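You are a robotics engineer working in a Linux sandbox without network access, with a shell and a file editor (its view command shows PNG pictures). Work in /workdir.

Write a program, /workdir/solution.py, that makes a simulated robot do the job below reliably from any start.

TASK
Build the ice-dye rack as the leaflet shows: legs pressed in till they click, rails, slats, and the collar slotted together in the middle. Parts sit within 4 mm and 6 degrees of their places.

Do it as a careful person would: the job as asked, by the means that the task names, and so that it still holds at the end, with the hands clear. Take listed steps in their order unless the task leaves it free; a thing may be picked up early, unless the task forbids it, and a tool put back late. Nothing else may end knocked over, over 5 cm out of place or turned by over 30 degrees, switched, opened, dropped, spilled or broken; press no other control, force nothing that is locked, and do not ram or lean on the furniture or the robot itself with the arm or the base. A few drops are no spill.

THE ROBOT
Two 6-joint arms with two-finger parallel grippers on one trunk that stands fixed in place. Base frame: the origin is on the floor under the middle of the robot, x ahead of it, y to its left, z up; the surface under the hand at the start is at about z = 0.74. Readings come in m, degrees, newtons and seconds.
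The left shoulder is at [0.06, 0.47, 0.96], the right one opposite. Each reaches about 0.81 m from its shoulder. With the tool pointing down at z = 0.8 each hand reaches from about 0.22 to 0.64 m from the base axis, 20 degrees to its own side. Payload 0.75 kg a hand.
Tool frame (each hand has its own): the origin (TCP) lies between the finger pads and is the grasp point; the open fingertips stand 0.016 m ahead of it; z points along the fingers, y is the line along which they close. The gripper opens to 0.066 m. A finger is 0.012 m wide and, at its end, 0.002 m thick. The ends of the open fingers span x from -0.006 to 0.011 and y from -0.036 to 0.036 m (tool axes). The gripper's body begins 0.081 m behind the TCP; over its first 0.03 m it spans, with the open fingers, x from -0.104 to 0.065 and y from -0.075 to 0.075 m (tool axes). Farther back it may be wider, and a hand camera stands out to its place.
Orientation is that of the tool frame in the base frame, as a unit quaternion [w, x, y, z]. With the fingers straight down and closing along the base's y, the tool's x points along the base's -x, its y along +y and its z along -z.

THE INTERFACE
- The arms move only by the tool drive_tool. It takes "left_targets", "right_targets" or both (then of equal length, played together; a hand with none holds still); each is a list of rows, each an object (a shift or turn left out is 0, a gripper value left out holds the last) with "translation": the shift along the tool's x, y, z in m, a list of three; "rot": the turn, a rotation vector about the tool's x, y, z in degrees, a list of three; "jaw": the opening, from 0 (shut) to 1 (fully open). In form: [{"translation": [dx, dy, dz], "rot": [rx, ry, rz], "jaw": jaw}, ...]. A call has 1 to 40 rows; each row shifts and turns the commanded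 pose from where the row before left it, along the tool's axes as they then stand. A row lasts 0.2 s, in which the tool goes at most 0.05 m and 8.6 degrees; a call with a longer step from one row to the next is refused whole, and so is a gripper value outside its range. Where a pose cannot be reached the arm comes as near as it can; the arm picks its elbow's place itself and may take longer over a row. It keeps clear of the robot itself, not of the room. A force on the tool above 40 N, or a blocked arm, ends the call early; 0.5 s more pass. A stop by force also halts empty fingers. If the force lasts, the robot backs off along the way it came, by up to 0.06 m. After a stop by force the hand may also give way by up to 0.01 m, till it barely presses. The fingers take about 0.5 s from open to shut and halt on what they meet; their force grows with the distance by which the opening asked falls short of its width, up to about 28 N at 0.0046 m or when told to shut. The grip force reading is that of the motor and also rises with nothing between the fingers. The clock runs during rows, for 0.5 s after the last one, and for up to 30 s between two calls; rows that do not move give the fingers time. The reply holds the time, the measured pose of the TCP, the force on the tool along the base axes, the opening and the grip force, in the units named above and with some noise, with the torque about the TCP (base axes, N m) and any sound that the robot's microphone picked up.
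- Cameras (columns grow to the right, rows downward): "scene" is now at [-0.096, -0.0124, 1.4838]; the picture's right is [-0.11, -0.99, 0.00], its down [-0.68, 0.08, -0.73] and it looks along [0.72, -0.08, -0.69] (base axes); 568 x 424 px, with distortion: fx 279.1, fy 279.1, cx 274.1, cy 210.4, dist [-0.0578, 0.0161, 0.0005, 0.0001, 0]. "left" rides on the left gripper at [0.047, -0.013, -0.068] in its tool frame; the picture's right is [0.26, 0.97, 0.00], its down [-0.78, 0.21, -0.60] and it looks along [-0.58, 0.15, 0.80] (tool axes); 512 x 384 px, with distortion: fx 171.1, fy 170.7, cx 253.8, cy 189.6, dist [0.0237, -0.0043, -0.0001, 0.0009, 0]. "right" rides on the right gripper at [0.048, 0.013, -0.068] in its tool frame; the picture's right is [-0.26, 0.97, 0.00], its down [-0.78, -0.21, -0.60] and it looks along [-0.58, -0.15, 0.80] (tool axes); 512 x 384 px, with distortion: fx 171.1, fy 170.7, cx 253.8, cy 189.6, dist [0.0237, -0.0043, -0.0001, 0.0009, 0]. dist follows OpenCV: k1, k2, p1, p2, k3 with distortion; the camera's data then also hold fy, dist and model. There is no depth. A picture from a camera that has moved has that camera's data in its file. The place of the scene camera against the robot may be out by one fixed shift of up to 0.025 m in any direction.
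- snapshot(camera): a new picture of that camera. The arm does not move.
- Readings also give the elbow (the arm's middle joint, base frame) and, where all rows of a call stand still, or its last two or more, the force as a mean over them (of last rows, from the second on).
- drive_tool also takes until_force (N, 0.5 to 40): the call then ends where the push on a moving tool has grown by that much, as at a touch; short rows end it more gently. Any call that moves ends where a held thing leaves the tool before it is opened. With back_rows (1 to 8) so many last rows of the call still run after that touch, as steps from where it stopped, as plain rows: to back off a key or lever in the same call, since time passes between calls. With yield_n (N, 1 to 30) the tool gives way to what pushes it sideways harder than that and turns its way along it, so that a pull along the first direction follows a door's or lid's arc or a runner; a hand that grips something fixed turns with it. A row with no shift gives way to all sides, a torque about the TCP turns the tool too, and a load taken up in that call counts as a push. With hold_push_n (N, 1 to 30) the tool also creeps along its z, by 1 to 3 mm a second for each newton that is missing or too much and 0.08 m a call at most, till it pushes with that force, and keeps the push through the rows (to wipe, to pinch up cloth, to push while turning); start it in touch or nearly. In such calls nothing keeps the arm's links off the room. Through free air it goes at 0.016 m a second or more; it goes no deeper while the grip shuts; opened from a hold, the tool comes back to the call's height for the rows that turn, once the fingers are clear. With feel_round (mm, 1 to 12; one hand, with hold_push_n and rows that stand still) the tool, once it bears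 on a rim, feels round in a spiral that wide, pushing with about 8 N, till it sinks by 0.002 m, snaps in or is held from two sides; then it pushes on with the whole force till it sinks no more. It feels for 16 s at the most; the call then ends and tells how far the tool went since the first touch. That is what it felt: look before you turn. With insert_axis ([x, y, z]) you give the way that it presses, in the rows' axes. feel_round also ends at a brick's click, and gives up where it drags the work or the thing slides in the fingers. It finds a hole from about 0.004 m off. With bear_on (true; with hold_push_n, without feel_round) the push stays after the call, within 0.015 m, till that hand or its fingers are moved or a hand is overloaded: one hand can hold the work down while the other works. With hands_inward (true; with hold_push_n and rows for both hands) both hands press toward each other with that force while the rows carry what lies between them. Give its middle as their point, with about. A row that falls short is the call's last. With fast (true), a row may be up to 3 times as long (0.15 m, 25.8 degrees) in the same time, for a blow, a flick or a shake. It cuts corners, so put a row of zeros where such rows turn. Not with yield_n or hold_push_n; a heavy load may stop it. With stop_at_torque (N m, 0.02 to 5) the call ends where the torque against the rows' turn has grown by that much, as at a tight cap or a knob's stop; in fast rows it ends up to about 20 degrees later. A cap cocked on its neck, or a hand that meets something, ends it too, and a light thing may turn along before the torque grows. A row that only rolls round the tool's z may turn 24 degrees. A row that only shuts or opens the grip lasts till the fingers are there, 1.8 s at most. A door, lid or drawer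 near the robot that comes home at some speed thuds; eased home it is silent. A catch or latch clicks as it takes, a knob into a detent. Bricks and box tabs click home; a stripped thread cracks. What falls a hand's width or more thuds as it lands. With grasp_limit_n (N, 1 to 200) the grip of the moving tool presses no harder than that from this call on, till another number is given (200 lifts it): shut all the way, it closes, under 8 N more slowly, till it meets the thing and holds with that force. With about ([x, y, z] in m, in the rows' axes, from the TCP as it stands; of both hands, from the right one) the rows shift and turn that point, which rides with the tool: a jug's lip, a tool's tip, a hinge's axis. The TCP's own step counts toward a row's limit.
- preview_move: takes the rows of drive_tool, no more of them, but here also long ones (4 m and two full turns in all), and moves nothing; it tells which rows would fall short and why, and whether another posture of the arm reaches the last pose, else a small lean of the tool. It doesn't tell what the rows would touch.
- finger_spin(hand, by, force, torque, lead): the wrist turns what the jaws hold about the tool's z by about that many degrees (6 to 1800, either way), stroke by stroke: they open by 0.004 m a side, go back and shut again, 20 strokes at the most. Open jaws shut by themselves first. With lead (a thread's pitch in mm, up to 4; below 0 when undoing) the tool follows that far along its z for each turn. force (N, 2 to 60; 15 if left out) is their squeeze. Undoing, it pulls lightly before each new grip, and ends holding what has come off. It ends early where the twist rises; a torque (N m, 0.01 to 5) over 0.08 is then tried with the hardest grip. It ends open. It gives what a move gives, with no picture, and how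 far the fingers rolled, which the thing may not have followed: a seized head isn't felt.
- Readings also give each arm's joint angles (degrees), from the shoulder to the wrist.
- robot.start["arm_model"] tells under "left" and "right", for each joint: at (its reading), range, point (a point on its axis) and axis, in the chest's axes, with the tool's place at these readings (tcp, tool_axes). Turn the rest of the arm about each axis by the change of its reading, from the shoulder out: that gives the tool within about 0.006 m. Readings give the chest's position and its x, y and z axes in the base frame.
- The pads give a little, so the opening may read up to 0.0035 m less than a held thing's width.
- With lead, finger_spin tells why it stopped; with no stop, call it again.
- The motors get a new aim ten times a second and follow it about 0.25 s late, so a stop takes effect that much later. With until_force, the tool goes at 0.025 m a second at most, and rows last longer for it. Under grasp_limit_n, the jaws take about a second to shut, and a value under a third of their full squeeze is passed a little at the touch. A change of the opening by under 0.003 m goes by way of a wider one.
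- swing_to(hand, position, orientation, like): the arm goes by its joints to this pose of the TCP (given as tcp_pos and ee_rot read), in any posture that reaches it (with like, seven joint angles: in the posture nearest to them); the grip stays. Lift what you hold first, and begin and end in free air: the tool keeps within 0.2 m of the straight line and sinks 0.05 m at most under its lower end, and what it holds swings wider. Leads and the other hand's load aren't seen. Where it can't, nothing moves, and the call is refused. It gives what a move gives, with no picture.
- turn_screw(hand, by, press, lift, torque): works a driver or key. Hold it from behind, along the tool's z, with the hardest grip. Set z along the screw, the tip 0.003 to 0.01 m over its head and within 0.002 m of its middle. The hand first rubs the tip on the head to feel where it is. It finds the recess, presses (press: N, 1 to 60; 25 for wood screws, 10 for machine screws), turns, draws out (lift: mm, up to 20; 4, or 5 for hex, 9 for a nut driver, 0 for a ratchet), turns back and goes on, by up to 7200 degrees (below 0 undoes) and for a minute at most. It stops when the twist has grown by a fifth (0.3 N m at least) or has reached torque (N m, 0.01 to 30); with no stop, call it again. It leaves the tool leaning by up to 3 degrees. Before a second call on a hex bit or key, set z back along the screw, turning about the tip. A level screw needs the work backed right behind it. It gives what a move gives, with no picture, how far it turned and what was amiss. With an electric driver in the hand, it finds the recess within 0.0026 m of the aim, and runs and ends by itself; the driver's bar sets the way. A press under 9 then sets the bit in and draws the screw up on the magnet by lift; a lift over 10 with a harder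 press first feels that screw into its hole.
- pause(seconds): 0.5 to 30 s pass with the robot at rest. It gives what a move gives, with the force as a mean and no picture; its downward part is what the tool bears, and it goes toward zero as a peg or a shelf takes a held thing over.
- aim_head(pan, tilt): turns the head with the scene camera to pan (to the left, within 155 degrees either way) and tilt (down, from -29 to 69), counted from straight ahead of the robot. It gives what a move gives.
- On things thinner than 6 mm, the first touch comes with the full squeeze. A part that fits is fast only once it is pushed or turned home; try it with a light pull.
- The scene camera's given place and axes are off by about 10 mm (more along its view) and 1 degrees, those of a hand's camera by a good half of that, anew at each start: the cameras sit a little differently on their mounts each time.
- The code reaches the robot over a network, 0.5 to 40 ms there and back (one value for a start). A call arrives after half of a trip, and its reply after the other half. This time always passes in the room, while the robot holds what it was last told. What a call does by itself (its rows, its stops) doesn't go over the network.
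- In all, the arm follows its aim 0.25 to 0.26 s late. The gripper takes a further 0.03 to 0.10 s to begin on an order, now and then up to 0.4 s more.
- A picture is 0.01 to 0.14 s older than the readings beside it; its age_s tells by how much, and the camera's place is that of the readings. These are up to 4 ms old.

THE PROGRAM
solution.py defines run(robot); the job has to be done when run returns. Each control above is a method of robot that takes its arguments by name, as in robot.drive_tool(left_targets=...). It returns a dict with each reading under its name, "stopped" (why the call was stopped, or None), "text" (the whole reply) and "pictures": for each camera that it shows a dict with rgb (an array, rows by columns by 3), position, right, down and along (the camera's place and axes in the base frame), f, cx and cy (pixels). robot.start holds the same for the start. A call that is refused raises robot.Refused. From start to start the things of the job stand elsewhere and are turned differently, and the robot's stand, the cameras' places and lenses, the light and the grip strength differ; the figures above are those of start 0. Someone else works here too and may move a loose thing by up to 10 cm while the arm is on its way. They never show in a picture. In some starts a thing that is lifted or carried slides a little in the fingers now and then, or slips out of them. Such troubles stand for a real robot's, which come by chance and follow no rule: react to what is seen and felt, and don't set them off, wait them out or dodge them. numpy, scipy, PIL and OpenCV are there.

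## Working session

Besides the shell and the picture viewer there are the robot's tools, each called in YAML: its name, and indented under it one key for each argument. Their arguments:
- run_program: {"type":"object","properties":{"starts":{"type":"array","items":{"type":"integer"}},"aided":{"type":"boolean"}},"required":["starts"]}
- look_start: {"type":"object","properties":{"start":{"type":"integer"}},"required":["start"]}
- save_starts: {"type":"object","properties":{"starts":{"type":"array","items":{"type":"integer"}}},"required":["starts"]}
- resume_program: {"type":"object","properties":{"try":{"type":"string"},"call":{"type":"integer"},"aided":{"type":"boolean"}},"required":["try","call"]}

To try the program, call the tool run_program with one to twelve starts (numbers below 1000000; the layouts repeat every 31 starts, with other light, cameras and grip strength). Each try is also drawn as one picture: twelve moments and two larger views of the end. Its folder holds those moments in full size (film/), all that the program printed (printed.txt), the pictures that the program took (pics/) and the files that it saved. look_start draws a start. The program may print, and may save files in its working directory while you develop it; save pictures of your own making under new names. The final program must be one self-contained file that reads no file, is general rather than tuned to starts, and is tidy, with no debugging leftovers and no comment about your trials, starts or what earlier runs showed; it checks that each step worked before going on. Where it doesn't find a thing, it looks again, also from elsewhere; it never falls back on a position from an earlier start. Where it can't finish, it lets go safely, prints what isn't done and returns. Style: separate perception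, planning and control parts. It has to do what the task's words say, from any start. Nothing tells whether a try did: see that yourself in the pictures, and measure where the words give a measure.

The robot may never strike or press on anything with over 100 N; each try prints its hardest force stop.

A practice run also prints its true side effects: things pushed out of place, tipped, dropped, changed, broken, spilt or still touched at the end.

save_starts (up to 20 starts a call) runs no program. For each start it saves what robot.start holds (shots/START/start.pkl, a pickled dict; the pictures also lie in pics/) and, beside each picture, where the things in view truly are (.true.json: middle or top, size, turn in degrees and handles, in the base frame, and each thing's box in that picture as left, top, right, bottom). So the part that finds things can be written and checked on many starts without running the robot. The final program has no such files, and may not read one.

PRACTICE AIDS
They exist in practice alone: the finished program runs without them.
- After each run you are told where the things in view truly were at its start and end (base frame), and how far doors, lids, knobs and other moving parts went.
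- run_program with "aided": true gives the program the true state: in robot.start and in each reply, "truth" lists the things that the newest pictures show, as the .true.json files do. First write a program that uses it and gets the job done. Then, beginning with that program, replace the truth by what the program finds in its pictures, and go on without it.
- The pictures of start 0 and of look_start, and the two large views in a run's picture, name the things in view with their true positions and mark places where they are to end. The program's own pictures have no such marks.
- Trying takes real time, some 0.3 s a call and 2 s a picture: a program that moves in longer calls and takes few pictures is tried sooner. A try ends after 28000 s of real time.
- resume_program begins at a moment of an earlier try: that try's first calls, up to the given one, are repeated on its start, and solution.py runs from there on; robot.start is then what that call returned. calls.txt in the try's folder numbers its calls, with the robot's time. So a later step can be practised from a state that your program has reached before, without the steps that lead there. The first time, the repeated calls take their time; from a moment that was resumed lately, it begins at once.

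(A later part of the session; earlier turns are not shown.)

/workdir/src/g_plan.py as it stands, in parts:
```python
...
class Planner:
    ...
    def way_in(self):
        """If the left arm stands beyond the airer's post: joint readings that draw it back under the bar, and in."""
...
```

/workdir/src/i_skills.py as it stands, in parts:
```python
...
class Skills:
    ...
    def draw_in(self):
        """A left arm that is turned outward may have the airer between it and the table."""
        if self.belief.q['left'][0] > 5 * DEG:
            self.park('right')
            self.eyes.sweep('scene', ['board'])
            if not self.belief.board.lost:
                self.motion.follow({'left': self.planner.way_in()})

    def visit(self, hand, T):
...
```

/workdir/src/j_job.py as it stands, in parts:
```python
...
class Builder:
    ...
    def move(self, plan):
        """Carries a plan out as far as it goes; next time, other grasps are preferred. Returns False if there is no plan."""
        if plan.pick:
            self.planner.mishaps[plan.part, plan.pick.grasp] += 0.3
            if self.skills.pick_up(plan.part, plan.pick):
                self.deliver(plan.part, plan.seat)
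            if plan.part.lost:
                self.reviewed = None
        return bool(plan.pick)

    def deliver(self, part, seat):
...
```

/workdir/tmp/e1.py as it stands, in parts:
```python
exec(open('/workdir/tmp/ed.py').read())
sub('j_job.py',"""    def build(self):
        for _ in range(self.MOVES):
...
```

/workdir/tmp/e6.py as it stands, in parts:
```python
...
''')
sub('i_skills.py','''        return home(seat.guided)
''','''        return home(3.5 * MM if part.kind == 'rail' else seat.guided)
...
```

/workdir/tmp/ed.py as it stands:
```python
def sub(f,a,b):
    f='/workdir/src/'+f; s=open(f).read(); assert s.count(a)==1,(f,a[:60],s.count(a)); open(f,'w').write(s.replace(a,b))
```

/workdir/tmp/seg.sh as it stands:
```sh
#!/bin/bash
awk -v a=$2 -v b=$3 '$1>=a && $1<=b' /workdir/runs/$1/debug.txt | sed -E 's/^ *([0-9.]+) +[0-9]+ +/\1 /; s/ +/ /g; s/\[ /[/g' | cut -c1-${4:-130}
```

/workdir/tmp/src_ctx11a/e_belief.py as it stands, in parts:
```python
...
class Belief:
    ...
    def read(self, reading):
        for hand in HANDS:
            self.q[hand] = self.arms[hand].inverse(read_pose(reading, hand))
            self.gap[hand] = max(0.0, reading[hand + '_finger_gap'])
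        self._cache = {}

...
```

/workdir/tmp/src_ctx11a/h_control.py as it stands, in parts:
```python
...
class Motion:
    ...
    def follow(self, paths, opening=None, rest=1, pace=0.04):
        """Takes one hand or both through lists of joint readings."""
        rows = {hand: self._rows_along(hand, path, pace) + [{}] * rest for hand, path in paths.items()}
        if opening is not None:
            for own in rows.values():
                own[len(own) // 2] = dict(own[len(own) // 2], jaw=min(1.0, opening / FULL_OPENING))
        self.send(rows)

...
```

run_program:
  starts: [142]
  aided: true

```text
start 142: the program ran to its end; ended at 27 s after 24 calls; force stops 0; side effects: none; picture: runs/033_start142/film.png
truly, at the start (base frame, m): drip pan middle [0.577, -0.085, 0.761], turned -90.0 degrees; notched rail middle [0.405, 0.218, 0.76], turned -105.0 degrees; notched rail middle [0.472, 0.19, 0.76], turned -90.0 degrees; rack slat middle [0.607, 0.285, 0.761], turned -90.0 degrees; rack slat middle [0.607, 0.24, 0.761], turned -90.0 degrees; rack slat middle [0.607, 0.195, 0.761], turned -90.0 degrees; rack slat middle [0.607, 0.15, 0.761], turned -90.0 degrees; rack slat middle [0.607, 0.105, 0.761], turned -90.0 degrees; long collar wall middle [0.502, -0.504, 0.76], turned -180.0 degrees; short collar wall middle [0.617, -0.39, 0.769], turned -180.0 degrees; long collar wall middle [0.467, -0.255, 0.769], turned -174.0 degrees; short collar wall middle [0.481, -0.391, 0.769], turned -90.0 degrees; rack leg middle [0.428, -0.06, 0.781], turned -130.0 degrees; rack leg middle [0.604, -0.428, 0.781], turned -1.0 degrees; rack leg middle [0.523, -0.459, 0.781], turned 140.0 degrees; rack leg middle [0.387, -0.395, 0.781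], turned 102.0 degrees
truly, at the end (base frame, m): drip pan middle [0.577, -0.085, 0.761], turned -90.0 degrees; notched rail middle [0.405, 0.218, 0.76], turned -105.0 degrees; notched rail middle [0.472, 0.19, 0.76], turned -90.0 degrees; rack slat middle [0.607, 0.285, 0.761], turned -90.0 degrees; rack slat middle [0.607, 0.24, 0.761], turned -90.0 degrees; rack slat middle [0.607, 0.195, 0.761], turned -90.0 degrees; rack slat middle [0.607, 0.15, 0.761], turned -90.0 degrees; long collar wall middle [0.502, -0.504, 0.76], turned -180.0 degrees; short collar wall middle [0.617, -0.39, 0.769], turned -180.0 degrees; long collar wall middle [0.467, -0.255, 0.769], turned -174.0 degrees; short collar wall middle [0.481, -0.391, 0.769], turned -90.0 degrees; rack leg middle [0.428, -0.06, 0.781], turned -130.0 degrees; rack leg middle [0.604, -0.428, 0.781], turned -1.0 degrees; rack leg middle [0.523, -0.459, 0.781], turned 140.0 degrees; rack leg middle [0.387, -0.395, 0.781], turned 102.0 degrees; tie-dyed t-shirt middle [0.727, 0.447, 0.772], its own corners (two of the hem, then the upper outer ends) [[0.723, 0.526, 0.741], [0.731, 0.454, 0.741], [0.629, 0.398, 0.741], [0.804, 0.502, 0.741]], the middle of its top edge [0.704, 0.363, 0.745], 21% lying open
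board [ 0.57 -0.1   0.75]
[ 34.  23.  59.   0.  12. -90.] [ 35.  23.  59.  -2.  12. -88.] [0.61 0.85 1.24] [-1.  -2.3 -0.5]
[ 45.  13.  86.   0.  12. -90.] [ 45.  13.  86.  -1.  12. -90.] [0.49 0.9  1.12] [ 6.   5.3 -0.2]
[ 45. -10. 113.   0.  12. -90.] [ 45.  -9. 113.   2.  12. -92.] [0.4  0.81 1.11] [4.5 5.2 1.6]
[ 45. -34. 133.   0.  12. -90.] [ 45. -33. 132.   1.  12. -92.] [0.32 0.73 1.12] [3.7 3.3 1.3]
[ 45. -60. 143.   0.  12. -90.] [ 45. -59. 144.  -1.  12. -90.] [0.25 0.66 1.17] [3.1 2.1 4. ]
[-10. -60. 143.   0.  12. -90.] [-10. -60. 144.   2.  12. -93.] [0.32 0.42 1.17] [ 2.3 -0.5  0.6]
[-10. -40. 136.   0.  12. -90.] [-10. -40. 137.  -4.  12. -86.] [0.39 0.41 1.13] [-3.6  0.2 -2.3]
```

```bash
cd /workdir && ./mk.sh src/z_debug.py; python3 - <<'E'
import cv2,numpy as np,glob
f=sorted(glob.glob('runs/033_start142/pics/*scene.png'))[3:]
a=[cv2.imread(x)[40:400,60:480] for x in f]
a=[cv2.resize(x,None,fx=.7,fy=.7,interpolation=cv2.INTER_AREA) for x in a]
cv2.imwrite('tmp/a.png',np.vstack([np.hstack(a[:4]),np.hstack(a[4:8])]))
E
```

```text
(no output)
```

View /workdir/tmp/a.png

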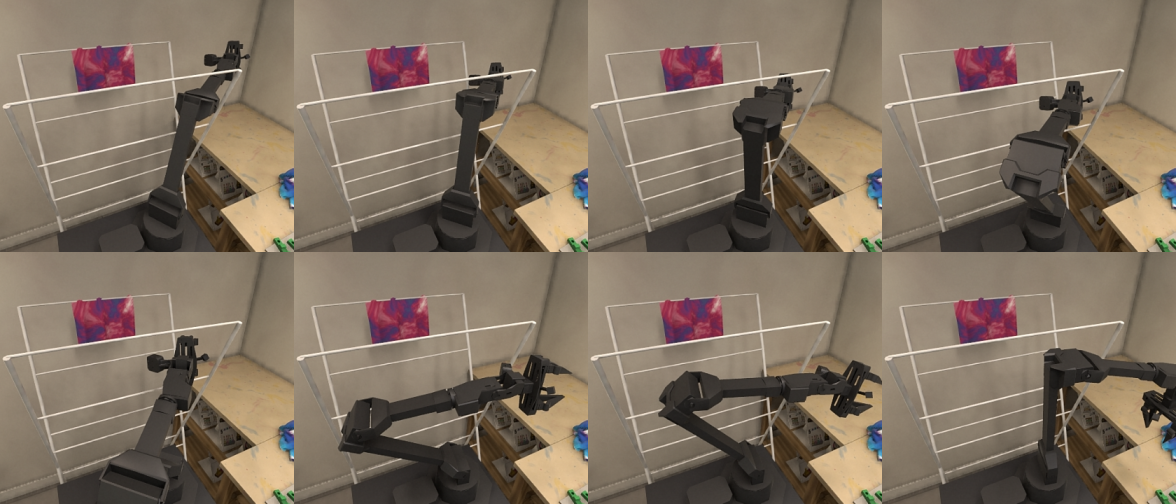

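```bash
cd /workdir && python3 - <<'E'
exec(open('tmp/ed.py').read())
sub('i_skills.py','''            if not self.belief.board.lost:
                self.motion.follow({'left': self.planner.way_in()})
''','''            for q in [] if self.belief.board.lost else self.planner.way_in():
                self.motion.follow({'left': [q]})
''')
E
./mk.sh src/z_debug.py
grep -n "take = False" -B14 runs/031_start189/debug.txt | grep -v steer | sed -E 's/^[0-9]+[-:] *([0-9.]+) +[0-9]+ +/\1 /; s/ +/ /g; s/\[ /[/g' | cut -c1-150 | grep -v "ANCHOR\|^--" | head -60
```

```text
185.7 SOUND 'snap'
185.7 DESCENDED True h -0.1 beside 0.4 ['snap']
185.7 < lower = True
185.7 > release le20 r[site [0.2 0.9 12. ] lean -15 open 40 c0.0] seat(leg -105 68)
187.3 < grip right 40 = 40.5
189.9 look 33 right pa1:0.86/0.8 d[0.2 -0.1 -0. ] [0. 0. 0.] le20:0.74/0.7 d[0.1 0. -0.1] [0. 0.1 0. ] le17:0.90/0.8
189.9 < release = 
189.9 ACCEPT? le20 [0. 0.1 0. ] 0.1 mm 0.0 deg
189.9 < move = True
189.9 > move plan c2.4 le19 r[site [5.4 0. 10.6] lean 45 open 29 c1.8] -> r[site [5.4 0. 10.6] lean 45 open 40 c0.0] seat(leg -105 -68)
189.9 > take le19 r[site [5.4 0. 10.6] lean 45 open 29 c1.8]
200.2 look 34 right le19:0.31/1.0 LOST d[1. -0.2 0.9] [-0. 0.1 0.1] pa1:0.67/0.3 d[2.1 -0.2 0.8] [0. 0.1 0.1] sh7:0.81/0.2 lo4:0.89/0.1
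200.2 < take = False
200.2 > search
208.0 look 35 right bo0:0.86/0.4 d[0.7 -0.5 -0.2] [0. 0. -0.1] sh7:0.90/0.8 le19:0.90/1.0
208.0 < search = True
208.0 > move plan c2.6 le19 r[site [-2.6 0. 13.4] lean -45 open 29 c2.0] -> r[site [-2.6 0. 13.4] lean -45 open 40 c0.1] seat(leg -105 -68)
208.0 > take le19 r[site [-2.6 0. 13.4] lean -45 open 29 c2.0]
213.3 look 36 right le19:0.70/1.0 d[0. -0.3 0.1] [-0. 0.2 0. ]
215.4 look 37 right le19:0.91/1.0 d[0.3 0. 0. ] [-0. 0. 0.]
221.5 < take = False
221.5 < move = True
221.5 > move plan c2.8 le19 r[site [5.4 0. 10.6] lean 45 open 29 c1.9] -> r[site [5.4 0. 10.6] lean 45 open 40 c0.0] seat(leg -105 -68)
221.5 > take le19 r[site [5.4 0. 10.6] lean 45 open 29 c1.9]
230.1 look 38 right le19:0.37/1.0 LOST d[0.7 -0.2 0.5] [-0. 0. 0.1] pa1:0.68/0.3 d[1.4 -0.2 0.4] [0. 0.1 0.1] sh7:0.85/0.2 lo4:0.90/0.1
230.1 < take = False
230.1 < move = True
230.1 > search
238.6 look 39 right bo0:0.81/0.1 d[1.4 -0.4 1.3] [0.1 0.1 -0.1] sh7:0.96/1.0 le19:0.91/1.0
238.6 < search = True
238.6 > move plan c4.1 le19 r[site [5.4 0. 10.6] lean 45 open 40 c1.8] -> r[site [5.4 0. 10.6] lean 45 open 40 c0.0] seat(leg -105 -68)
238.6 > take le19 r[site [5.4 0. 10.6] lean 45 open 40 c1.8]
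248.8 look 40 right le19:0.27/1.0 LOST d[0.7 -0.6 0.4] [0.1 0.1 0.1] pa1:0.68/0.3 d[1.8 -0.6 -0.1] [0.1 0.1 0.1] sh7:0.91/0.4
248.8 < take = False
248.8 < move = True
248.8 > search
256.5 look 41 right bo0:0.86/0.4 d[-0. -0.4 0. ] [0. -0.1 -0. ] sh7:0.95/0.8 le19:0.90/1.0
256.5 < search = True
256.5 > move plan c3.6 le19 r[site [5.4 0. 10.6] lean 45 open 40 c2.1] -> r[site [5.4 0. 10.6] lean 45 open 40 c0.0] seat(leg -105 -68)
256.5 > take le19 r[site [5.4 0. 10.6] lean 45 open 40 c2.1]
264.5 look 42 right le19:0.26/1.0 LOST d[-0.1 -0.2 0.2] [-0. -0.1 0.1] pa1:0.68/0.3 d[0.3 -0.1 0.5] [-0. -0.1 0.1] sh7:0.86/0.4
264.5 < take = False
```

```bash
cd /workdir && tmp/seg.sh 031_start189 213 222 140; tmp/seg.sh 031_start189 264.5 310 140 | grep -v steer | head -24; cat tmp/lk.py | head -30; S=0.8 python3 tmp/lk.py 031_start189 34 36 | tail -3
```

```text
213.3 ANCHOR right adrift moved [0.2 0. -0.1]
213.3 look 36 right le19:0.70/1.0 d[0. -0.3 0.1] [-0. 0.2 0. ]
215.4 look 37 right le19:0.91/1.0 d[0.3 0. 0. ] [-0. 0. 0.]
216.2 steer z804.0 err [2.7 -1.3 4.4] [-0.1 -0.9 0. ] F [-1.1 -0.3 2.2]
216.9 steer z799.2 err [1.6 -1.6 3. ] [0.1 -0.6 -0.2] F [1.9 0.9 1.9]
217.7 steer z799.2 err [0.5 -1.6 -0.7] [-0. -0.3 -0.3] F [-5.8 -0.2 2.7]
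218.4 steer z793.5 err [-1.4 0.3 -0.8] [0.2 0.2 -0.2] F [-7. -0.7 2.1]
219.1 steer z787.7 err [0.6 0.5 -1.8] [-0.2 0.3 0.3] F [-10.6 -0.6 1.8]
220.0 steer z785.2 err [-1.9 -0.1 -7.7] [-0. 0.5 -0. ] F [-7.8 -0.1 1.7]
221.5 < take = False
221.5 < move = True
221.5 > move plan c2.8 le19 r[site [5.4 0. 10.6] lean 45 open 29 c1.9] -> r[site [5.4 0. 10.6] lean 45 open 40 c0.0] seat(leg -105 -68)
221.5 > take le19 r[site [5.4 0. 10.6] lean 45 open 29 c1.9]
264.5 ANCHOR right adrift moved [0. 0. 0.]
264.5 look 42 right le19:0.26/1.0 LOST d[-0.1 -0.2 0.2] [-0. -0.1 0.1] pa1:0.68/0.3 d[0.3 -0.1 0.5] [-0. -0.1 0.1] sh7:0.86/0.4
264.5 < take = False
264.5 < move = True
264.5 > search
273.9 look 43 right bo0:0.82/0.1 d[1.4 -0.2 0.6] [0. 0.1 -0.1] sh7:0.94/0.9 le19:0.89/1.0
273.9 < search = True
273.9 > move plan c4.6 le19 r[site [-2.6 0. 13.4] lean -45 open 29 c2.0] -> r[site [-2.6 0. 13.4] lean -45 open 40 c0.1] seat(leg -105 -68)
273.9 > take le19 r[site [-2.6 0. 13.4] lean -45 open 29 c2.0]
278.7 look 44 right le19:0.76/1.0 d[-0.5 0.7 -0.2] [-0.1 0.3 0.1]
280.1 look 45 right le19:0.90/1.0 d[0.1 -0.2 0.5] [-0. 0.1 0. ]
284.8 < grip right 0 = 16.5
284.8 < take = True
286.6 > deliver le19 seat(leg -105 -68)
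286.6 > lower le19 r[site [-1.8 0. 14.5] lean -45 open 40 c0.1] seat(leg -105 -68) [-0. -0. 0. 0. 0. -0.]
291.3 ANCHOR right adrift moved [-0.8 0.6 -0.3]
291.3 look 46 right pa1:0.74/0.8 d[0.6 -0.1 0. ] [0. 0.1 -0. ] le19:0.93/0.7 d[0. 0.1 0.3] [-0.4 -0.2 0.1] le20:0.30/0.7 bad le18:0.89/0.5
293.2 look 47 right pa1:0.76/0.8 d[-0. -0.1 -0. ] [0. -0. -0.] le20:0.26/0.7 bad d[0. -0.1 0. ] [0. -0. -0.]
300.6 SOUND 'snap'
300.6 DESCENDED True h -0.1 beside 0.2 ['snap']
300.6 < lower = True
300.6 > release le19 r[site [-1.8 0. 14.5] lean -45 open 40 c0.1] seat(leg -105 -68)
302.3 < grip right 40 = 40.5
304.9 look 48 right pa1:0.75/0.8 d[-0.1 -0.3 0.1] [0. 0. 0.1] le19:0.87/0.7 d[-0.1 -0.2 0.1] [-0. 0. 0.1] le20:0.33/0.7 bad le18:0.92/0.5 le
# usage: lk.py RUNDIR N [N...]  replays looks and draws overlays.  env: S scale, BOX=x0,y0,x1,y1, PRE=1 (before update), G gamma, RAW=1
exec(open('/workdir/tmp/off.py').read())
def load(run,n):
    start=pickle.load(open(f'/workdir/runs/{run}/looks/start.pkl','rb'))
    st,camera,data,idx,search,truth=pickle.load(open(f'/workdir/runs/{run}/looks/{n:03d}.pkl','rb'))
    b=Belief(start); e,P,parts,q,gap,seen=st
    b.errors,b.P,b.q,b.gap,b.seen_at=e,P,q,gap,seen
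    for p,d in zip(b.parts,parts):
        d=dict(d); d['parent']=b.parts[d['parent']] if isinstance(d['parent'],int) else d['parent']
        if d['seat']:
            s=Seat.__new__(Seat); vars(s).update(d['seat']); d['seat']=s
        vars(p).update(d)
    b._cache={}
    data=dict(data,rgb=cv2.imdecode(data['rgb'],1))
    return b,camera,data,[b.parts[i] for i in idx],search,truth
def nm(x): return '%s%d'%(x.kind[:2],(x.rows.start-66)//6)
def replay(run,n):
    b,camera,data,parts,search,truth=load(run,n)
    v=View(b,camera,data)
    if not os.environ.get('PRE'):
        if camera in HANDS: v.align()
        v.track(parts)
        for k in search: v.detect(k)
    return b,v,truth
if __name__=='__main__' and sys.argv[0].endswith('lk.py'):
    ims=[]; box=os.environ.get('BOX'); box=box and [int(x) for x in box.split(',')]
    for n in map(int,sys.argv[2:]):
        b,v,truth=replay(sys.argv[1],n)
        print(n,v.name,' '.join('%s:%.2f/%.1f%s'%(nm(p),m.score,m.seen,'' if m.good else '!') for p,m in v.matches.items()))
        S=int(os.environ.get('S',2)); G=float(os.environ.get('G',1))
34 right le19:0.31/1.0! pa1:0.67/0.3 sh7:0.81/0.2 lo4:0.89/0.1Traceback (most recent call last):
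  File "/workdir/tmp/lk.py", line 30, in <module>
    S=int(os.environ.get('S',2)); G=float(os.environ.get('G',1))
ValueError: invalid literal for int() with base 10: '0.8'
```

View /workdir/tmp/a.png

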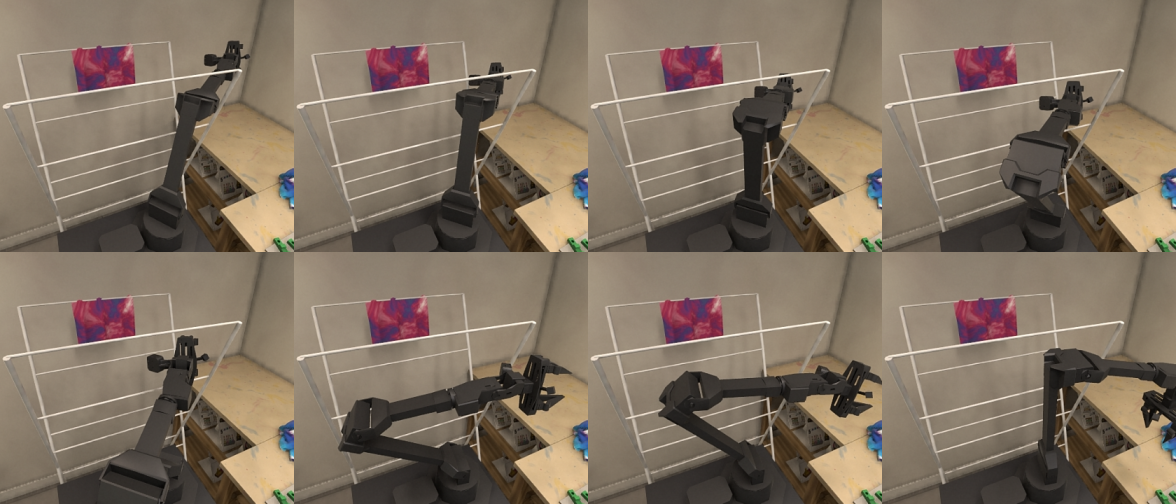

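```bash
cd /workdir && S=1 RAW=1 python3 tmp/lk.py 031_start189 34 36 | tail -3
```

```text
34 right le19:0.31/1.0! pa1:0.67/0.3 sh7:0.81/0.2 lo4:0.89/0.1
36 right le19:0.70/1.0
```

View /workdir/tmp/a.png

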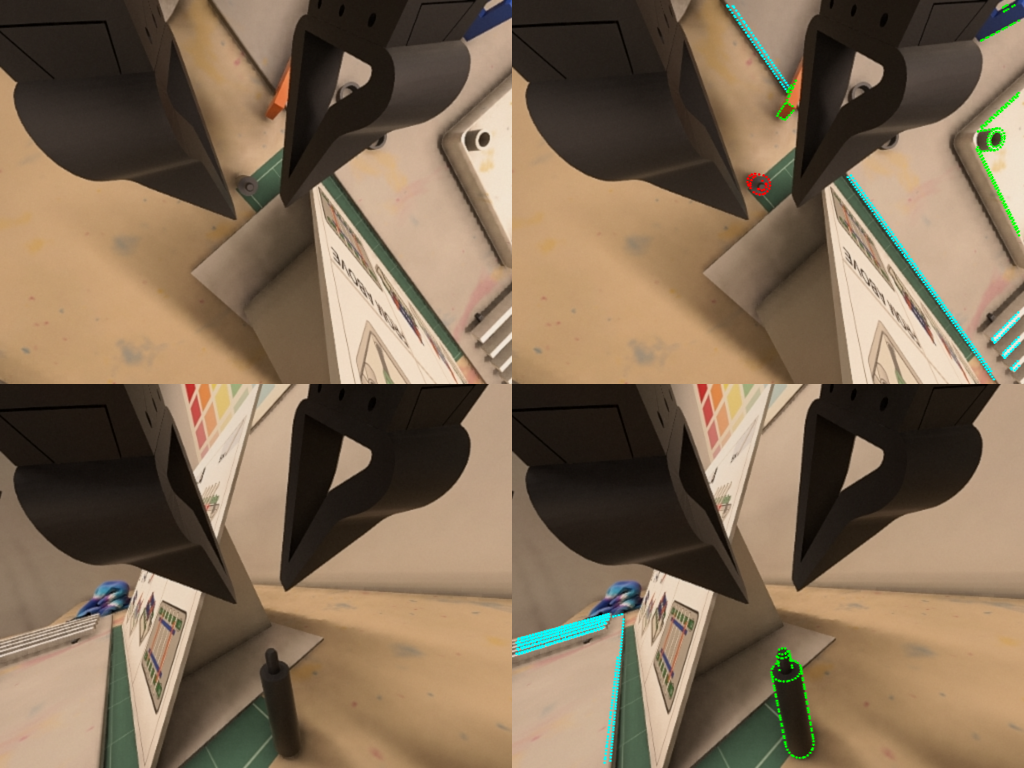

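```bash
cd /workdir && python3 - <<'E'
exec(open('tmp/ed.py').read())
sub('j_job.py','''            if plan.part.lost:
                self.reviewed = None
''','''            if plan.part.lost:
                self.planner.mishaps[plan.part, plan.pick.grasp] += 0.7
                self.reviewed = None
''')
E
grep -n "DESCENDED\|> lower\|> reseat\|> put_down\|SOUND\|> search\|take = F" runs/031_start199/debug.txt | head -30 | sed -E 's/ +/ /g' | cut -c1-150
```

```text
11: 36.1 22 > search
26: 48.9 24 > lower le20 r[site [-0.9 -3.3 10.5] lean -0 open 40 c0.0] seat(leg 298 -248) [ 0. -0. 0. 0. -0. 0.]
65: 93.9 26 > lower le17 r[site [ 0.1 -0.5 13.9] lean -30 open 40 c0.1] seat(leg -105 -68) [ 0. 0. -0. -0. -0. 0.]
81: 108.5 26 SOUND 'snap'
82: 108.5 26 DESCENDED True h 0.1 beside 0.5 ['snap']
103: 125.1 27 > lower le18 r[site [-1.3 -2.2 9.7] lean -0 open 40 c0.1] seat(leg 105 -68) [-0. -0. -0. -0. -0. -0.]
116: 138.0 27 DESCENDED False h 12.3 beside 2.6 []
118: 139.8 27 > lower le18 r[site [-0.7 -1.1 8.8] lean 4 open 40 c0.1] seat(leg 105 -68) [ 0. 0. -0. 0. -0. 0.]
129: 150.0 27 DESCENDED False h 12.7 beside 3.5 []
131: 151.7 27 > lower le18 r[site [-0.5 -0.8 9.2] lean 2 open 40 c0.1] seat(leg 105 -68) [ 0.9 0.1 -0. -0. -0. 1.5]
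146: 163.9 27 DESCENDED False h 12.6 beside 1.2 []
148: 165.5 27 > lower le18 r[site [-0.4 -0.7 9.2] lean 2 open 40 c0.1] seat(leg 105 -68) [-1. -0.2 -0. 0. 0. 2.5]
161: 176.0 28 DESCENDED False h 12.0 beside 0.9 []
164: 177.9 28 > put_down le18
166: 177.9 28 > lower le18 r[site [-0.4 -0.8 10.7] lean 1 open 40 c0.0] seat(leg 334 -200) [-0. -0. 0. 0. -0. 0.]
177: 190.5 28 > search
183: 194.7 29 < take = False
185: 194.7 29 > search
201: 211.7 30 > lower le18 r[site [ 0.9 -1.5 13. ] lean -15 open 40 c0.0] seat(leg 105 -68) [ 0. 0. -0. 0. 0. 0.]
217: 226.3 30 SOUND 'snap'
219: 226.3 30 DESCENDED True h -0.3 beside 0.6 ['snap']
239: 241.8 31 > lower le20 r[site [-0.6 -2.2 10.8] lean 15 open 40 c0.0] seat(leg -105 68) [ 0. 0. -0. -0. 0. -0.]
253: 256.8 31 SOUND 'snap'
255: 256.8 31 DESCENDED True h -0.0 beside 0.5 ['snap']
275: 273.3 32 > lower le19 r[site [ 0.9 -1.6 10.4] lean 15 open 40 c0.0] seat(leg 105 68) [ 0. 0. 0. -0. -0. -0.]
288: 284.1 32 SOUND 'snap'
289: 284.1 32 DESCENDED True h -0.1 beside 0.2 ['snap']
313: 304.8 33 > lower ra3 r[site [-42. 0. 10.1] lean -30 open 40 c0.0] seat(rail 0 68) [-0. 0. -0. 0. -0. 0.]
328: 319.5 33 DESCENDED True h -0.4 beside 0.2 []
348: 337.4 34 > lower ra2 l[site [18.8 -0. 9.8] lean -15 open 40 c0.0] seat(rail 0 -68) [ 0. 0. -0. 0. 0. 0.]
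```

```bash
cd /workdir && tmp/seg.sh 031_start199 112 195 150 | grep -v "steer\|ANCHOR"; python3 tmp/tr.py 031_start199 le 18 42 | cut -c1-200; cat tmp/sb.py | head -20
```

```text
112.8 look 19 right pa1:0.80/0.4 d[-0. -0. -0.1] [-0. -0. 0.] le17:0.57/0.7 bad d[-0.1 -0.1 -0.1] [-0.1 0.1 0. ] sl13:0.98/0.6 sl10:0.98/0.5
112.8 < release = 
112.8 ACCEPT? le17 [-0.1 -0.1 0. ] 0.1 mm 0.1 deg
112.8 < move = True
112.8 > move plan c0.1 le18 r[site [2. 0. 11.] lean 0 open 40 c0.0] -> r[site [2. 0. 11.] lean 0 open 40 c0.1] seat(leg 105 -68)
112.8 > take le18 r[site [2. 0. 11.] lean 0 open 40 c0.0]
117.5 look 20 right le18:0.73/1.0 d[0.5 0.4 0.1] [-0.1 0.2 -0.1] lo4:0.92/1.0 sh7:0.90/0.9 sh8:0.90/1.0
118.9 look 21 right le18:0.76/1.0 d[0. 0.2 -0. ] [-0. 0.1 0. ] lo4:0.89/0.8 sh7:0.86/0.8 sh8:0.92/1.0
123.6 < grip right 0 = 16.5
123.6 < take = True
125.1 > deliver le18 seat(leg 105 -68)
125.1 > lower le18 r[site [-1.3 -2.2 9.7] lean -0 open 40 c0.1] seat(leg 105 -68) [-0. -0. -0. -0. -0. -0.]
128.9 look 22 right pa1:0.95/0.3 d[1.1 -1. -0.5] [0.1 0.1 0.1] le18:0.44/0.4 bad d[-1.9 0.1 -0.8] [-0.3 -4.5 -0. ] sl13:0.98/0.6 ra2:0.87/0.2
130.1 look 23 right pa1:0.87/0.3 d[-0.1 0.1 -0.1] [-0. -0. 0.1] ra3:0.73/0.1 d[-0.1 -0.4 -0.2] [-0.1 -0. 0.1] ra2:0.82/0.0 sl13:0.98/0.5
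137.0 bear 4 moved [-0.4 0.3 -0.1] F [-1.8 -1.2 10.9]
138.0 bear 7 moved [-0.1 0.3 -0.1] F [-1.3 -2.7 9.9]
138.0 DESCENDED False h 12.3 beside 2.6 []
139.8 < lower = False
139.8 > lower le18 r[site [-0.7 -1.1 8.8] lean 4 open 40 c0.1] seat(leg 105 -68) [0. 0. -0. 0. -0. 0.]
142.4 look 24 right pa1:0.89/0.4 d[0.6 -0.5 0. ] [-0.1 -0. -0. ] le18:0.35/0.4 bad d[-0. 0. 0.3] [-0.1 2.4 0. ] ra3:0.73/0.6 ra2:0.90/0.9 sl13:0.94/0.
143.7 look 25 right pa1:0.84/0.5 d[0.1 -0.2 0.1] [0. -0. -0.] ra3:0.77/0.5 d[-0.1 -0.1 -0.1] [0. -0.1 -0. ] ra2:0.93/0.8 sl13:0.92/0.2
149.1 bear 4 moved [-0.1 0. 0.1] F [-3. -6.8 8.2]
150.0 bear 7 moved [-0.1 -0.1 -0.1] F [-0.8 -2.2 11.6]
150.0 DESCENDED False h 12.7 beside 3.5 []
151.7 < lower = False
151.7 > lower le18 r[site [-0.5 -0.8 9.2] lean 2 open 40 c0.1] seat(leg 105 -68) [0.9 0.1 -0. -0. -0. 1.5]
153.4 look 26 right pa1:0.89/0.4 d[-0.3 0.4 0.1] [-0. 0. 0.] le18:0.36/0.5 bad d[-0.2 -0. 0. ] [0.2 -0.3 0. ] ra2:0.91/0.9 sl13:0.97/0.4
155.4 look 27 right pa1:0.77/0.4 d[0.1 0.1 -0.1] [0. 0. -0.] ra2:0.91/0.8 sl13:0.95/0.2
162.9 bear 4 moved [0.1 0.5 -0.1] F [-0.9 -0.4 15.3]
163.9 bear 7 moved [0.2 0.3 0.1] F [-6.1 -10.1 14.4]
163.9 DESCENDED False h 12.6 beside 1.2 []
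165.5 < lower = False
165.5 > lower le18 r[site [-0.4 -0.7 9.2] lean 2 open 40 c0.1] seat(leg 105 -68) [-1. -0.2 -0. 0. 0. 2.5]
167.1 look 28 right pa1:0.88/0.4 d[0.3 -0.3 -0. ] [-0. 0. -0.] le18:0.30/0.5 bad d[0.2 -0. 1.5] [0. 0.9 -0. ] sl13:0.97/0.4 ra2:0.90/0.9
168.3 look 29 right pa1:0.86/0.4 d[-0.1 0.2 0.1] [-0. -0. 0.1] ra2:0.87/0.8 sl13:0.95/0.2
175.1 bear 4 moved [-0. -0. 0.1] F [-1.9 -2.5 10.7]
176.0 bear 7 moved [-0.1 0.2 -0.1] F [1.4 3.8 14.1]
176.0 DESCENDED False h 12.0 beside 0.9 []
177.9 < lower = False
177.9 < move = True
177.9 > put_down le18
177.9 > deliver le18 seat(leg 334 -200)
177.9 > lower le18 r[site [-0.4 -0.8 10.7] lean 1 open 40 c0.0] seat(leg 334 -200) [-0. -0. 0. 0. -0. 0.]
182.0 look 30 right pa1:0.77/0.2 d[2.2 -0. 0.2] [-0.1 0. -0.4] le18:0.78/0.5 d[1.7 -0. -0.4] [0. 2.7 -0. ] le20:0.75/0.6 le19:0.50/0.5 LOST lo4:0.94/0
186.2 < lower = True
186.2 > release le18 r[site [-0.4 -0.8 10.7] lean 1 open 40 c0.0] seat(leg 334 -200)
187.9 < grip right 40 = 40.5
190.5 look 31 right pa1:0.84/0.6 d[0.1 0.3 0.1] [-0. 0. -0.] le18:0.83/1.0 d[-0.7 0.2 0.9] [0.1 0.7 -0. ] le20:0.71/0.5 lo4:0.93/0.5 le17:0.91/0.8 sh8
190.5 < release = 
190.5 > search
192.3 look 32 right bo0:0.88/0.6 d[-0.2 -0.9 -0.8] [0. -0.1 0.1] pa1:0.80/1.0 d[-0.1 -0.6 -0.8] [0. -0.1 0.1] lo4:0.95/0.6 lo5:0.94/0.7 le18:0.85/1.0 
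192.3 < search = True
192.3 > move plan c0.1 le19 r[site [2. 0. 11.] lean 0 open 40 c0.0] -> r[site [2. 0. 11.] lean 0 open 40 c0.1] seat(leg 105 -68)
192.3 > take le19 r[site [2. 0. 11.] lean 0 open 40 c0.0]
194.7 look 33 right le19:0.54/1.0 LOST d[0.1 -0. 0.2] [-0. 0.1 -0. ] pa1:0.78/0.6 d[0.2 -0.1 0.6] [-0. 0.1 -0. ] le20:0.84/1.0 le18:0.93/0.4 lo4:0.84/
194.7 < take = False
194.7 < move = True
194.7 > search
18 97.9 le[101. 201.  20.] y41.0 t0 le[-103.7  -67.1   64. ] y62.0 t0 le[140.6 156.1  11. ] y-5.0 t0 le[-52.7 353.1  20. ] y83.0 t0
19 112.8 le[-104.5  -68.2   30. ] y61.0 t0
22 128.9 le[106.3 -66.9  84. ] y13.0 t0
23 130.1 le[102.4 -67.4  61. ] y13.0 t4
24 142.4 le[104.2 -66.1  86. ] y58.0 t6
25 143.7 le[105.3 -67.   62. ] y58.0 t4
26 153.4 le[101.5 -68.5  88. ] y42.0 t4
27 155.4 le[101.2 -66.6  64. ] y43.0 t4
28 167.1 le[103.5 -68.3  85. ] y42.0 t4
29 168.3 le[104.6 -69.1  64. ] y42.0 t3
30 182.0 le[ 73.2 147.6  66. ] y110.0 t3
31 190.5 le[ 71.3 146.4  20. ] y110.0 t0
37 213.6 le[103.9 -71.2  88. ] y72.0 t1
38 214.9 le[107.7 -69.7  64. ] y71.0 t0
39 231.5 le[105.5 -68.   30. ] y71.0 t0
42 245.4 le[-104.6   69.1   88. ] y-43.0 t0
# belief of a part in the pan frame before each look. usage: sb.py RUN NAME N0 N1
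import sys
exec(open('/workdir/tmp/lk.py').read().split("if __name__")[0])
np.set_printoptions(precision=1,suppress=True,linewidth=200)
run,who,a,b_=sys.argv[1],sys.argv[2],int(sys.argv[3]),int(sys.argv[4]); last=None
for n in range(a,b_+1):
    b,*_=load(run,n); p=[p for p in b.parts if nm(p)==who][0]
    if p.local is None: continue
    T=inv(b.pose(b.pan))@b.pose(p); R=b.pose(b.pan)[:3,:3]; C=both(R).T@b.doubt(p,b.pan)@both(R); sd=np.sqrt(np.diag(C))
    s='%s yaw %.1f tilt %.1f %s%s'%(T[:3,3]*1000,yaw_of(T)/DEG,math.degrees(math.asin(T[2,0])),'seat' if p.seat else '',' lost' if p.lost else '')
    if s!=last: print(n,s,'sd',sd[:3]*1000)
    last=s
```

```bash
cd /workdir && S=3 RAW=1 BOX=180,140,330,280 python3 tmp/lk.py 031_start199 22 24 | tail -3
```

```text
22 right pa1:0.95/0.3 le18:0.44/0.4! sl13:0.98/0.6 ra2:0.87/0.2
24 right pa1:0.89/0.4 le18:0.35/0.4! ra3:0.73/0.6 ra2:0.90/0.9 sl13:0.94/0.2
```

View /workdir/tmp/a.png

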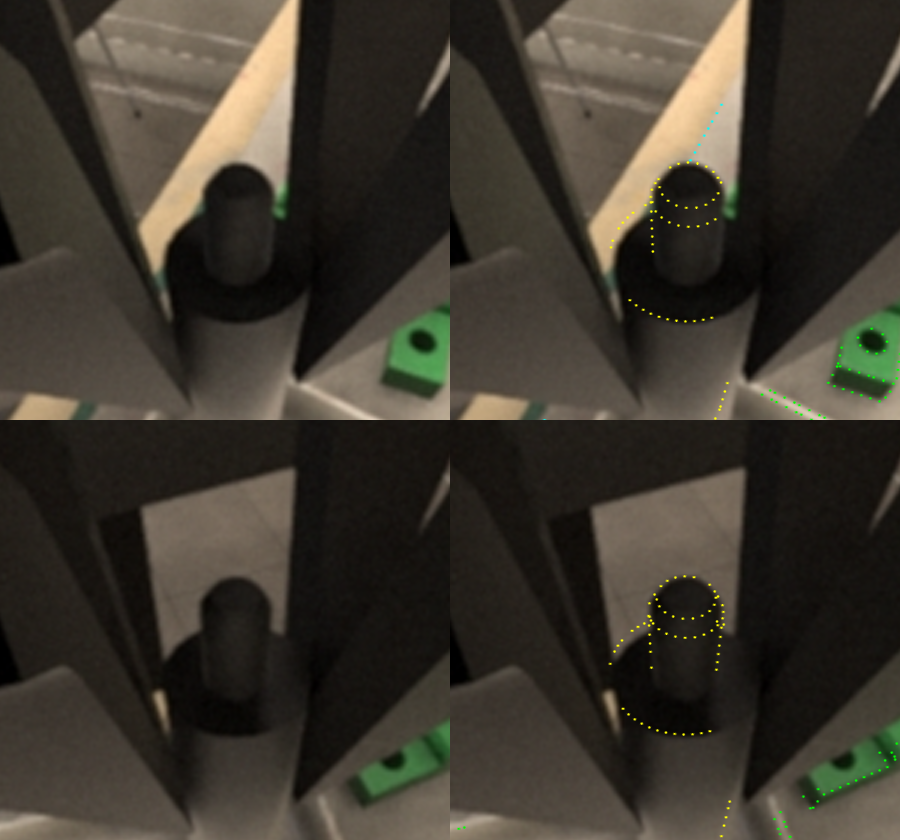

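```bash
cd /workdir && sed -n 1,245p src/f_sight.py
```

```text
# ======================================================================================
# Perception, part 3: matching the models to a picture, and finding parts afresh
# ======================================================================================
QUARTER_X, QUARTER_Y = rot(EX * math.pi / 2), rot(EY * math.pi / 2)
RESTING = {
    'leg': [np.eye(3), QUARTER_Y, QUARTER_Y.T],
    'slat': [np.eye(3)],
    'rail': [np.eye(3), QUARTER_X, QUARTER_X.T, QUARTER_X @ QUARTER_X],
    'long wall': [np.eye(3), QUARTER_X, QUARTER_X.T, QUARTER_X @ QUARTER_X],
    'short wall': [np.eye(3), QUARTER_X, QUARTER_X.T, QUARTER_X @ QUARTER_X],
    'pan': [np.eye(3)],
    'board': [np.eye(3)]}
PASS_MARK = {'green': 0.6, 'blue': 0.62, 'orange': 0.62, 'white': 0.55, 'dark': 0.58, 'plain': 0.5, 'grey': 0.4}
CLEAR_MARK = {'green': 0.72, 'blue': 0.77, 'orange': 0.74, 'white': 0.85, 'dark': 0.7, 'plain': 0.68, 'grey': 0.6}
FIND_MARK = {'green': (0.7, 0.5), 'blue': (0.7, 0.5), 'orange': (0.68, 0.5), 'white': (0.88, 0.88), 'dark': (0.7, 0.65),
             'plain': (0.58, 0.4), 'grey': (0.45, 0.3)}


class Match:
    """A shape fitted to a picture's edges, starting from the pose T with covariance S.

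    A passable or good fit can refine what is expected; only a clear one can overturn it.
    """

    def __init__(self, view, shape, T, S, blockers=(), covered=True):
        self.picture, self.camera, self.inward = view.picture, view.camera, view.inward
        self.shape, self.cover = shape, view.cover if covered else None
        self.blockers = view.in_front(shape, T, blockers)
        self.pose, self.score, self.surprise = T, 0.0, 0.0
        self.clear = self.good = self.passable = False
        edges = self._edges(T)
        self.seen, self.size = edges.rim.sum() / max(edges.possible, 1), edges.weight.clip(0, 1)[edges.rim].sum()
        if self.size < 12:
            return
        root, total = square_root(S), np.zeros(6)
        motion = image_motion(view.picture, view.camera, apply(view.inward @ T, edges.local), T[:3, 3])
        blur = math.sqrt(np.mean((np.einsum('ni,nij->nj', edges.normal, motion) @ root) ** 2) * 6)
        if blur > 1.6:
            total = best_overlay([edges], [motion], root, view.rng)
            edges = None
        for reach in (4, 3, 2, 2):
            self.pose = nudged(T, total)
            edges = edges or self._edges(self.pose)
            if edges.count < 10:
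                return
            step, moved = self._refine(edges, reach if blur > 0.8 else 2, root, total)
            total, self.edges, edges = total + step, edges, None
            if moved < 0.35:
                break
        self.pose = nudged(T, total)
        self.surprise = norm(np.linalg.lstsq(root, total, rcond=1e-4)[0])
        self.clear = self.score > CLEAR_MARK[shape.colour] and self.balance > 0.5 and self.surprise < 5.5
        self.good = self.score > PASS_MARK[shape.colour] and self.balance > 0.3
        fair = self.score > 0.75 * PASS_MARK[shape.colour] and self.balance > 0.2 and self.surprise < 3.5
        mirrors_its_ground = shape.colour == 'dark' and self.score > 0.3 and self.surprise < 2
        self.passable = self.good or fair or mirrors_its_ground

    def _edges(self, T):
        return Edges(self.picture, self.shape, self.inward @ T, self.blockers, self.cover)

    def _refine(self, edges, reach, root, total):
        """Robust least squares for a nudge and a swelling of the outline; returns the nudge and its size in pixels."""
        offsets, quality = edges.search(reach)
        arms = edges.local @ self.pose[:3, :3].T
        pull = edges.gradient(apply(self.inward @ self.pose, edges.local)) @ self.camera[:3, :3].T
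        J = np.c_[pull, cross(arms, pull), edges.rim]
        prior = np.zeros((7, 7))
        prior[:6, :6], prior[6, 6] = root @ root.T, 0.2 ** 2
        start, step = np.r_[total, 0], np.zeros(7)
        trust = edges.weight * quality / 0.5 ** 2 / max(1.0, edges.weight.sum() / 150)
        for width in (reach * 0.8, reach * 0.5, 0.8, 0.6):
            weight = trust / (1 + ((offsets - J @ step) / width) ** 2) ** 2
            information = J.T @ (J * weight[:, None])
            step = np.linalg.solve(np.eye(7) + prior @ information, prior @ (J.T @ (weight * offsets)) - start)
        rest = offsets - J @ step
        gradient = J.T @ (weight * rest) + information[:, 6] * step[6]
        share = information[:6, 6] / (information[6, 6] + 1 / prior[6, 6])
        self.information = information[:6, :6] - np.outer(share, information[6, :6])
        self.pull = gradient[:6] - share * gradient[6]
        hits = (np.abs(rest) < 0.9) * ramp(quality, 0.1, 0.35)
        worth = edges.weight.clip(0, 1) * np.where(edges.rim, 1, 0.3)
        self.score = float(hits @ worth / (worth.sum() + 3))
        ways = edges.normal[edges.rim] * np.sqrt(worth[edges.rim])[:, None]
        met, every = ways.T @ (ways * hits[edges.rim, None]) + 2 * np.eye(2), ways.T @ ways + 2 * np.eye(2)
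        self.balance = float(np.linalg.eigvals(np.linalg.solve(every, met)).real.min())
        return step[:6], float(np.abs(J[:, :6] @ step[:6]).max())


class View:
    """One picture, taken by the camera called name, at work on the belief."""

    def __init__(self, belief, name, data):
        self.belief, self.name, self.picture = belief, name, Picture(data)
        self.rng = np.random.default_rng(int(self.picture.rgb[::40, ::40].sum()))
        self.matches = {}
        self._aim()
        if name in HANDS:
            belief.age(name)
            self._fit_fingers()
        self._mask_robot()

    def _located(self):
        return self.belief.camera(self.name, self.picture.given)

    def _aim(self):
        self.camera = self._located()[0]
        self.inward = inv(self.camera)

    def _expect(self, thing):
        T, J = self.belief.relative(self.belief.locate(thing), self._located())
        return T, J @ self.belief.P @ J.T

    def _fuse(self, thing, T, information, pull, floor):
        """Takes in a measured pose of thing; floor is the covariance that no picture gets below."""
        turn = both(self.camera[:3, :3]).T
        soften = np.linalg.inv(np.eye(6) + information @ floor)

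        def predict():
            camera = self._located()
            placed, J = self.belief.relative(self.belief.locate(thing), camera)
            return inv(camera[0]) @ placed, both(camera[0][:3, :3]).T @ J

        self.belief.fuse(predict, self.inward @ T, turn @ soften @ information @ turn.T, turn @ soften @ pull)
        self._aim()

    def _accept(self, thing, match):
        reach = norm(match.pose[:3, 3] - self.camera[:3, 3])
        floor = spread(2.0, 0.3) if match.shape.colour == 'grey' else spread(0.12 + 0.8 * reach, 0.1)
        self._fuse(thing, match.pose, match.information, match.pull, floor)

    def _fit_fingers(self):
        """The open fingers' outline tells how the camera sits on the hand. It has more contrast than their inner edges."""
        def contrast(match):
            edges = match.edges.subset(match.edges.rim)
            outside, inside = (sample(self.picture.level, edges.uv + side * edges.normal) for side in (2, -2))
            return np.average((outside - inside).clip(0, 1.2), weights=edges.weight + 1e-6) * (match.score > 0.7)

        T, S = self._expect(self.name)
        doubt, shape = math.sqrt(np.trace(S[:3, :3])), make_fingers(round(self.belief.gap[self.name] / MM, 1))
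        if self.belief.gap[self.name] > 0.025 and doubt > 0.25 * MM:
            first, best = doubt > 3 * MM, None
            for widen in (1, 2, 2, 0.4, 0.4, 0.1, 0.4, 0.1) if first else (1,):
                match = Match(self, shape, best.pose if best and widen < 1 else T, S * widen, covered=False)
                best = max(filter(None, (best, match.good and match)), key=contrast, default=None)
            if best and best.score > (0.8 if first else 0.7):
                self._accept(self.name, best)

    def _mask_robot(self):
        """cover masks what the robot may hide; busy adds the other hand's fingers, which hide things only behind them."""
        belief, picture = self.belief, self.picture
        cover, busy = np.zeros((2, picture.height, picture.width), np.uint8)
        cube = np.array(list(itertools.product((-1, 1), repeat=3)))
        self.hands = []
        for hand in HANDS:
            tool, gap = belief.pose(hand), round(belief.gap[hand] / MM)
            if hand == self.name:
                for hull in make_fingers(gap).hulls:
                    picture.paint(cover, apply(self.inward @ tool, hull))
                continue
            self.hands.append((make_gripper(gap), tool))
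            blur = min(0.02, 1.5 * math.sqrt(np.trace(self._expect(hand)[1][:3, :3]) / 3))
            for hull in make_gripper(gap).hulls:
                picture.paint(busy, apply(self.inward, (apply(tool, hull)[:, None] + cube * blur).reshape(-1, 3)))
            joints = belief.arms[hand].chain(belief.q[hand] + belief.error(hand)[Arm.OFFSETS])[2]
            for a, b in ((joints[1] - EZ * 0.12, joints[1]), joints[1:3], joints[2:4]):
                picture.paint(cover, apply(self.inward, np.vstack([a + cube * (0.035 + blur), b + cube * (0.035 + blur)])))
        self.cover = cv2.dilate(cover, np.ones((7, 7), np.uint8)) > 0
        self.busy = self.cover | (busy > 0)

    def in_front(self, shape, T, others):
        """Those of the others, in the camera's frame, that may hide a part of the shape at T."""
        eye, near = self.camera[:3, 3], []
        reach = norm(T[:3, 3] - eye)
        for other, placed in others:
            along = np.clip((placed[:3, 3] - eye) @ (T[:3, 3] - eye) / reach ** 2, 0, 1)
            if norm(eye + along * (T[:3, 3] - eye) - placed[:3, 3]) < other.radius + shape.radius:
                near.append((other, self.inward @ placed))
        return near

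    def _blockers(self, part):
        belief = self.belief
        return self.hands + [(p.shape, belief.pose(p)) for p in belief.parts
                             if p is not part and p is not belief.board and not p.lost]

    def _near(self, part):
        point = apply(self.inward, self.belief.pose(part)[:3, 3])
        return self.name == 'scene' or (norm(point) < 0.32 + part.shape.radius and point[2] > -part.shape.radius)

    def align(self):
        """While a hand's camera is still far off, lays all known parts onto the picture together."""
        belief = self.belief
        parts = [p for p in belief.parts[1:] if not p.lost and p.parent not in HANDS and self._near(p)]
        for _ in range(2):
            sets = [(Edges(self.picture, p.shape, self.inward @ belief.pose(p), cover=self.busy), belief.pose(p)) for p in parts]
            sets = [(edges, placed) for edges, placed in sets if edges.rim.sum() > 12]
            if not sets:
                return
            anchor = next(p for p in (belief.pan, belief.board, *parts) if not p.lost)
            T, S = self._expect(anchor)
            motions = [image_motion(self.picture, self.camera, apply(self.inward @ placed, edges.local), T[:3, 3])
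                       for edges, placed in sets]
            if np.median((np.concatenate(motions) @ square_root(S)).std(2)) * math.sqrt(6) < 4:
                return
            found = nudged(T, best_overlay([edges for edges, _ in sets], motions, square_root(S), self.rng, 5000))
            self._fuse(anchor, found, np.linalg.inv(0.12 * S + spread(1, 0.3)), np.zeros(6), np.zeros((6, 6)))

    def track(self, parts):
        """Refits known parts. One that should show but doesn't is looked for close by, and else counts as lost."""
        belief = self.belief
        for part in parts:
            in_own_shade = part.parent == self.name and part.kind == 'slat'
            if not part.sightings or in_own_shade or not self._near(part):
                continue
            T, S = self._expect(part)
            match = Match(self, part.shape, T, S, self._blockers(part))
            if match.size < 12:
                continue
            in_plain_view = match.seen > (0.25 if part.parent in HANDS else 0.4)
            weak = part.seat and match.score < CLEAR_MARK[part.shape.colour] + 0.08
            if in_plain_view and not belief.is_fast(part) and (weak or not match.good or match.surprise > 5.5):
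                moved = belief.wander(part)
                wider = Match(self, part.shape, T, S + moved, self._blockers(part))
                if wider.clear and wider.score > match.score + (-0.05 if match.surprise > 5.5 else 0.08 * match.passable):
                    belief.loosen(part, moved)
                    match = wider
            self.matches[part] = match
            loose = part.parent is None and part.seat is None and len(RESTING[part.kind]) > 1
            if loose and self.name != 'scene' and match.seen > 0.6 and match.score < 0.82:
                other = self._other_posture(part, match)
                if other:
                    self._adopt(part, other)
                    continue
            close = self.name != 'scene' and norm(T[:3, 3] - self.camera[:3, 3]) < 0.2 + part.shape.radius
            if match.good or (match.passable and close and not part.lost):
                self._accept(part, match)
                part.lost = False
                part.sightings += int(match.seen > 0.4)
            elif match.seen > 0.45 and belief.can_vanish(part) and (close or match.score < 0.3):
                part.lost = True
        belief.drop_doubles()

    def detect(self, kind):
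        """Looks for the lost parts of a kind anywhere in the picture."""
```

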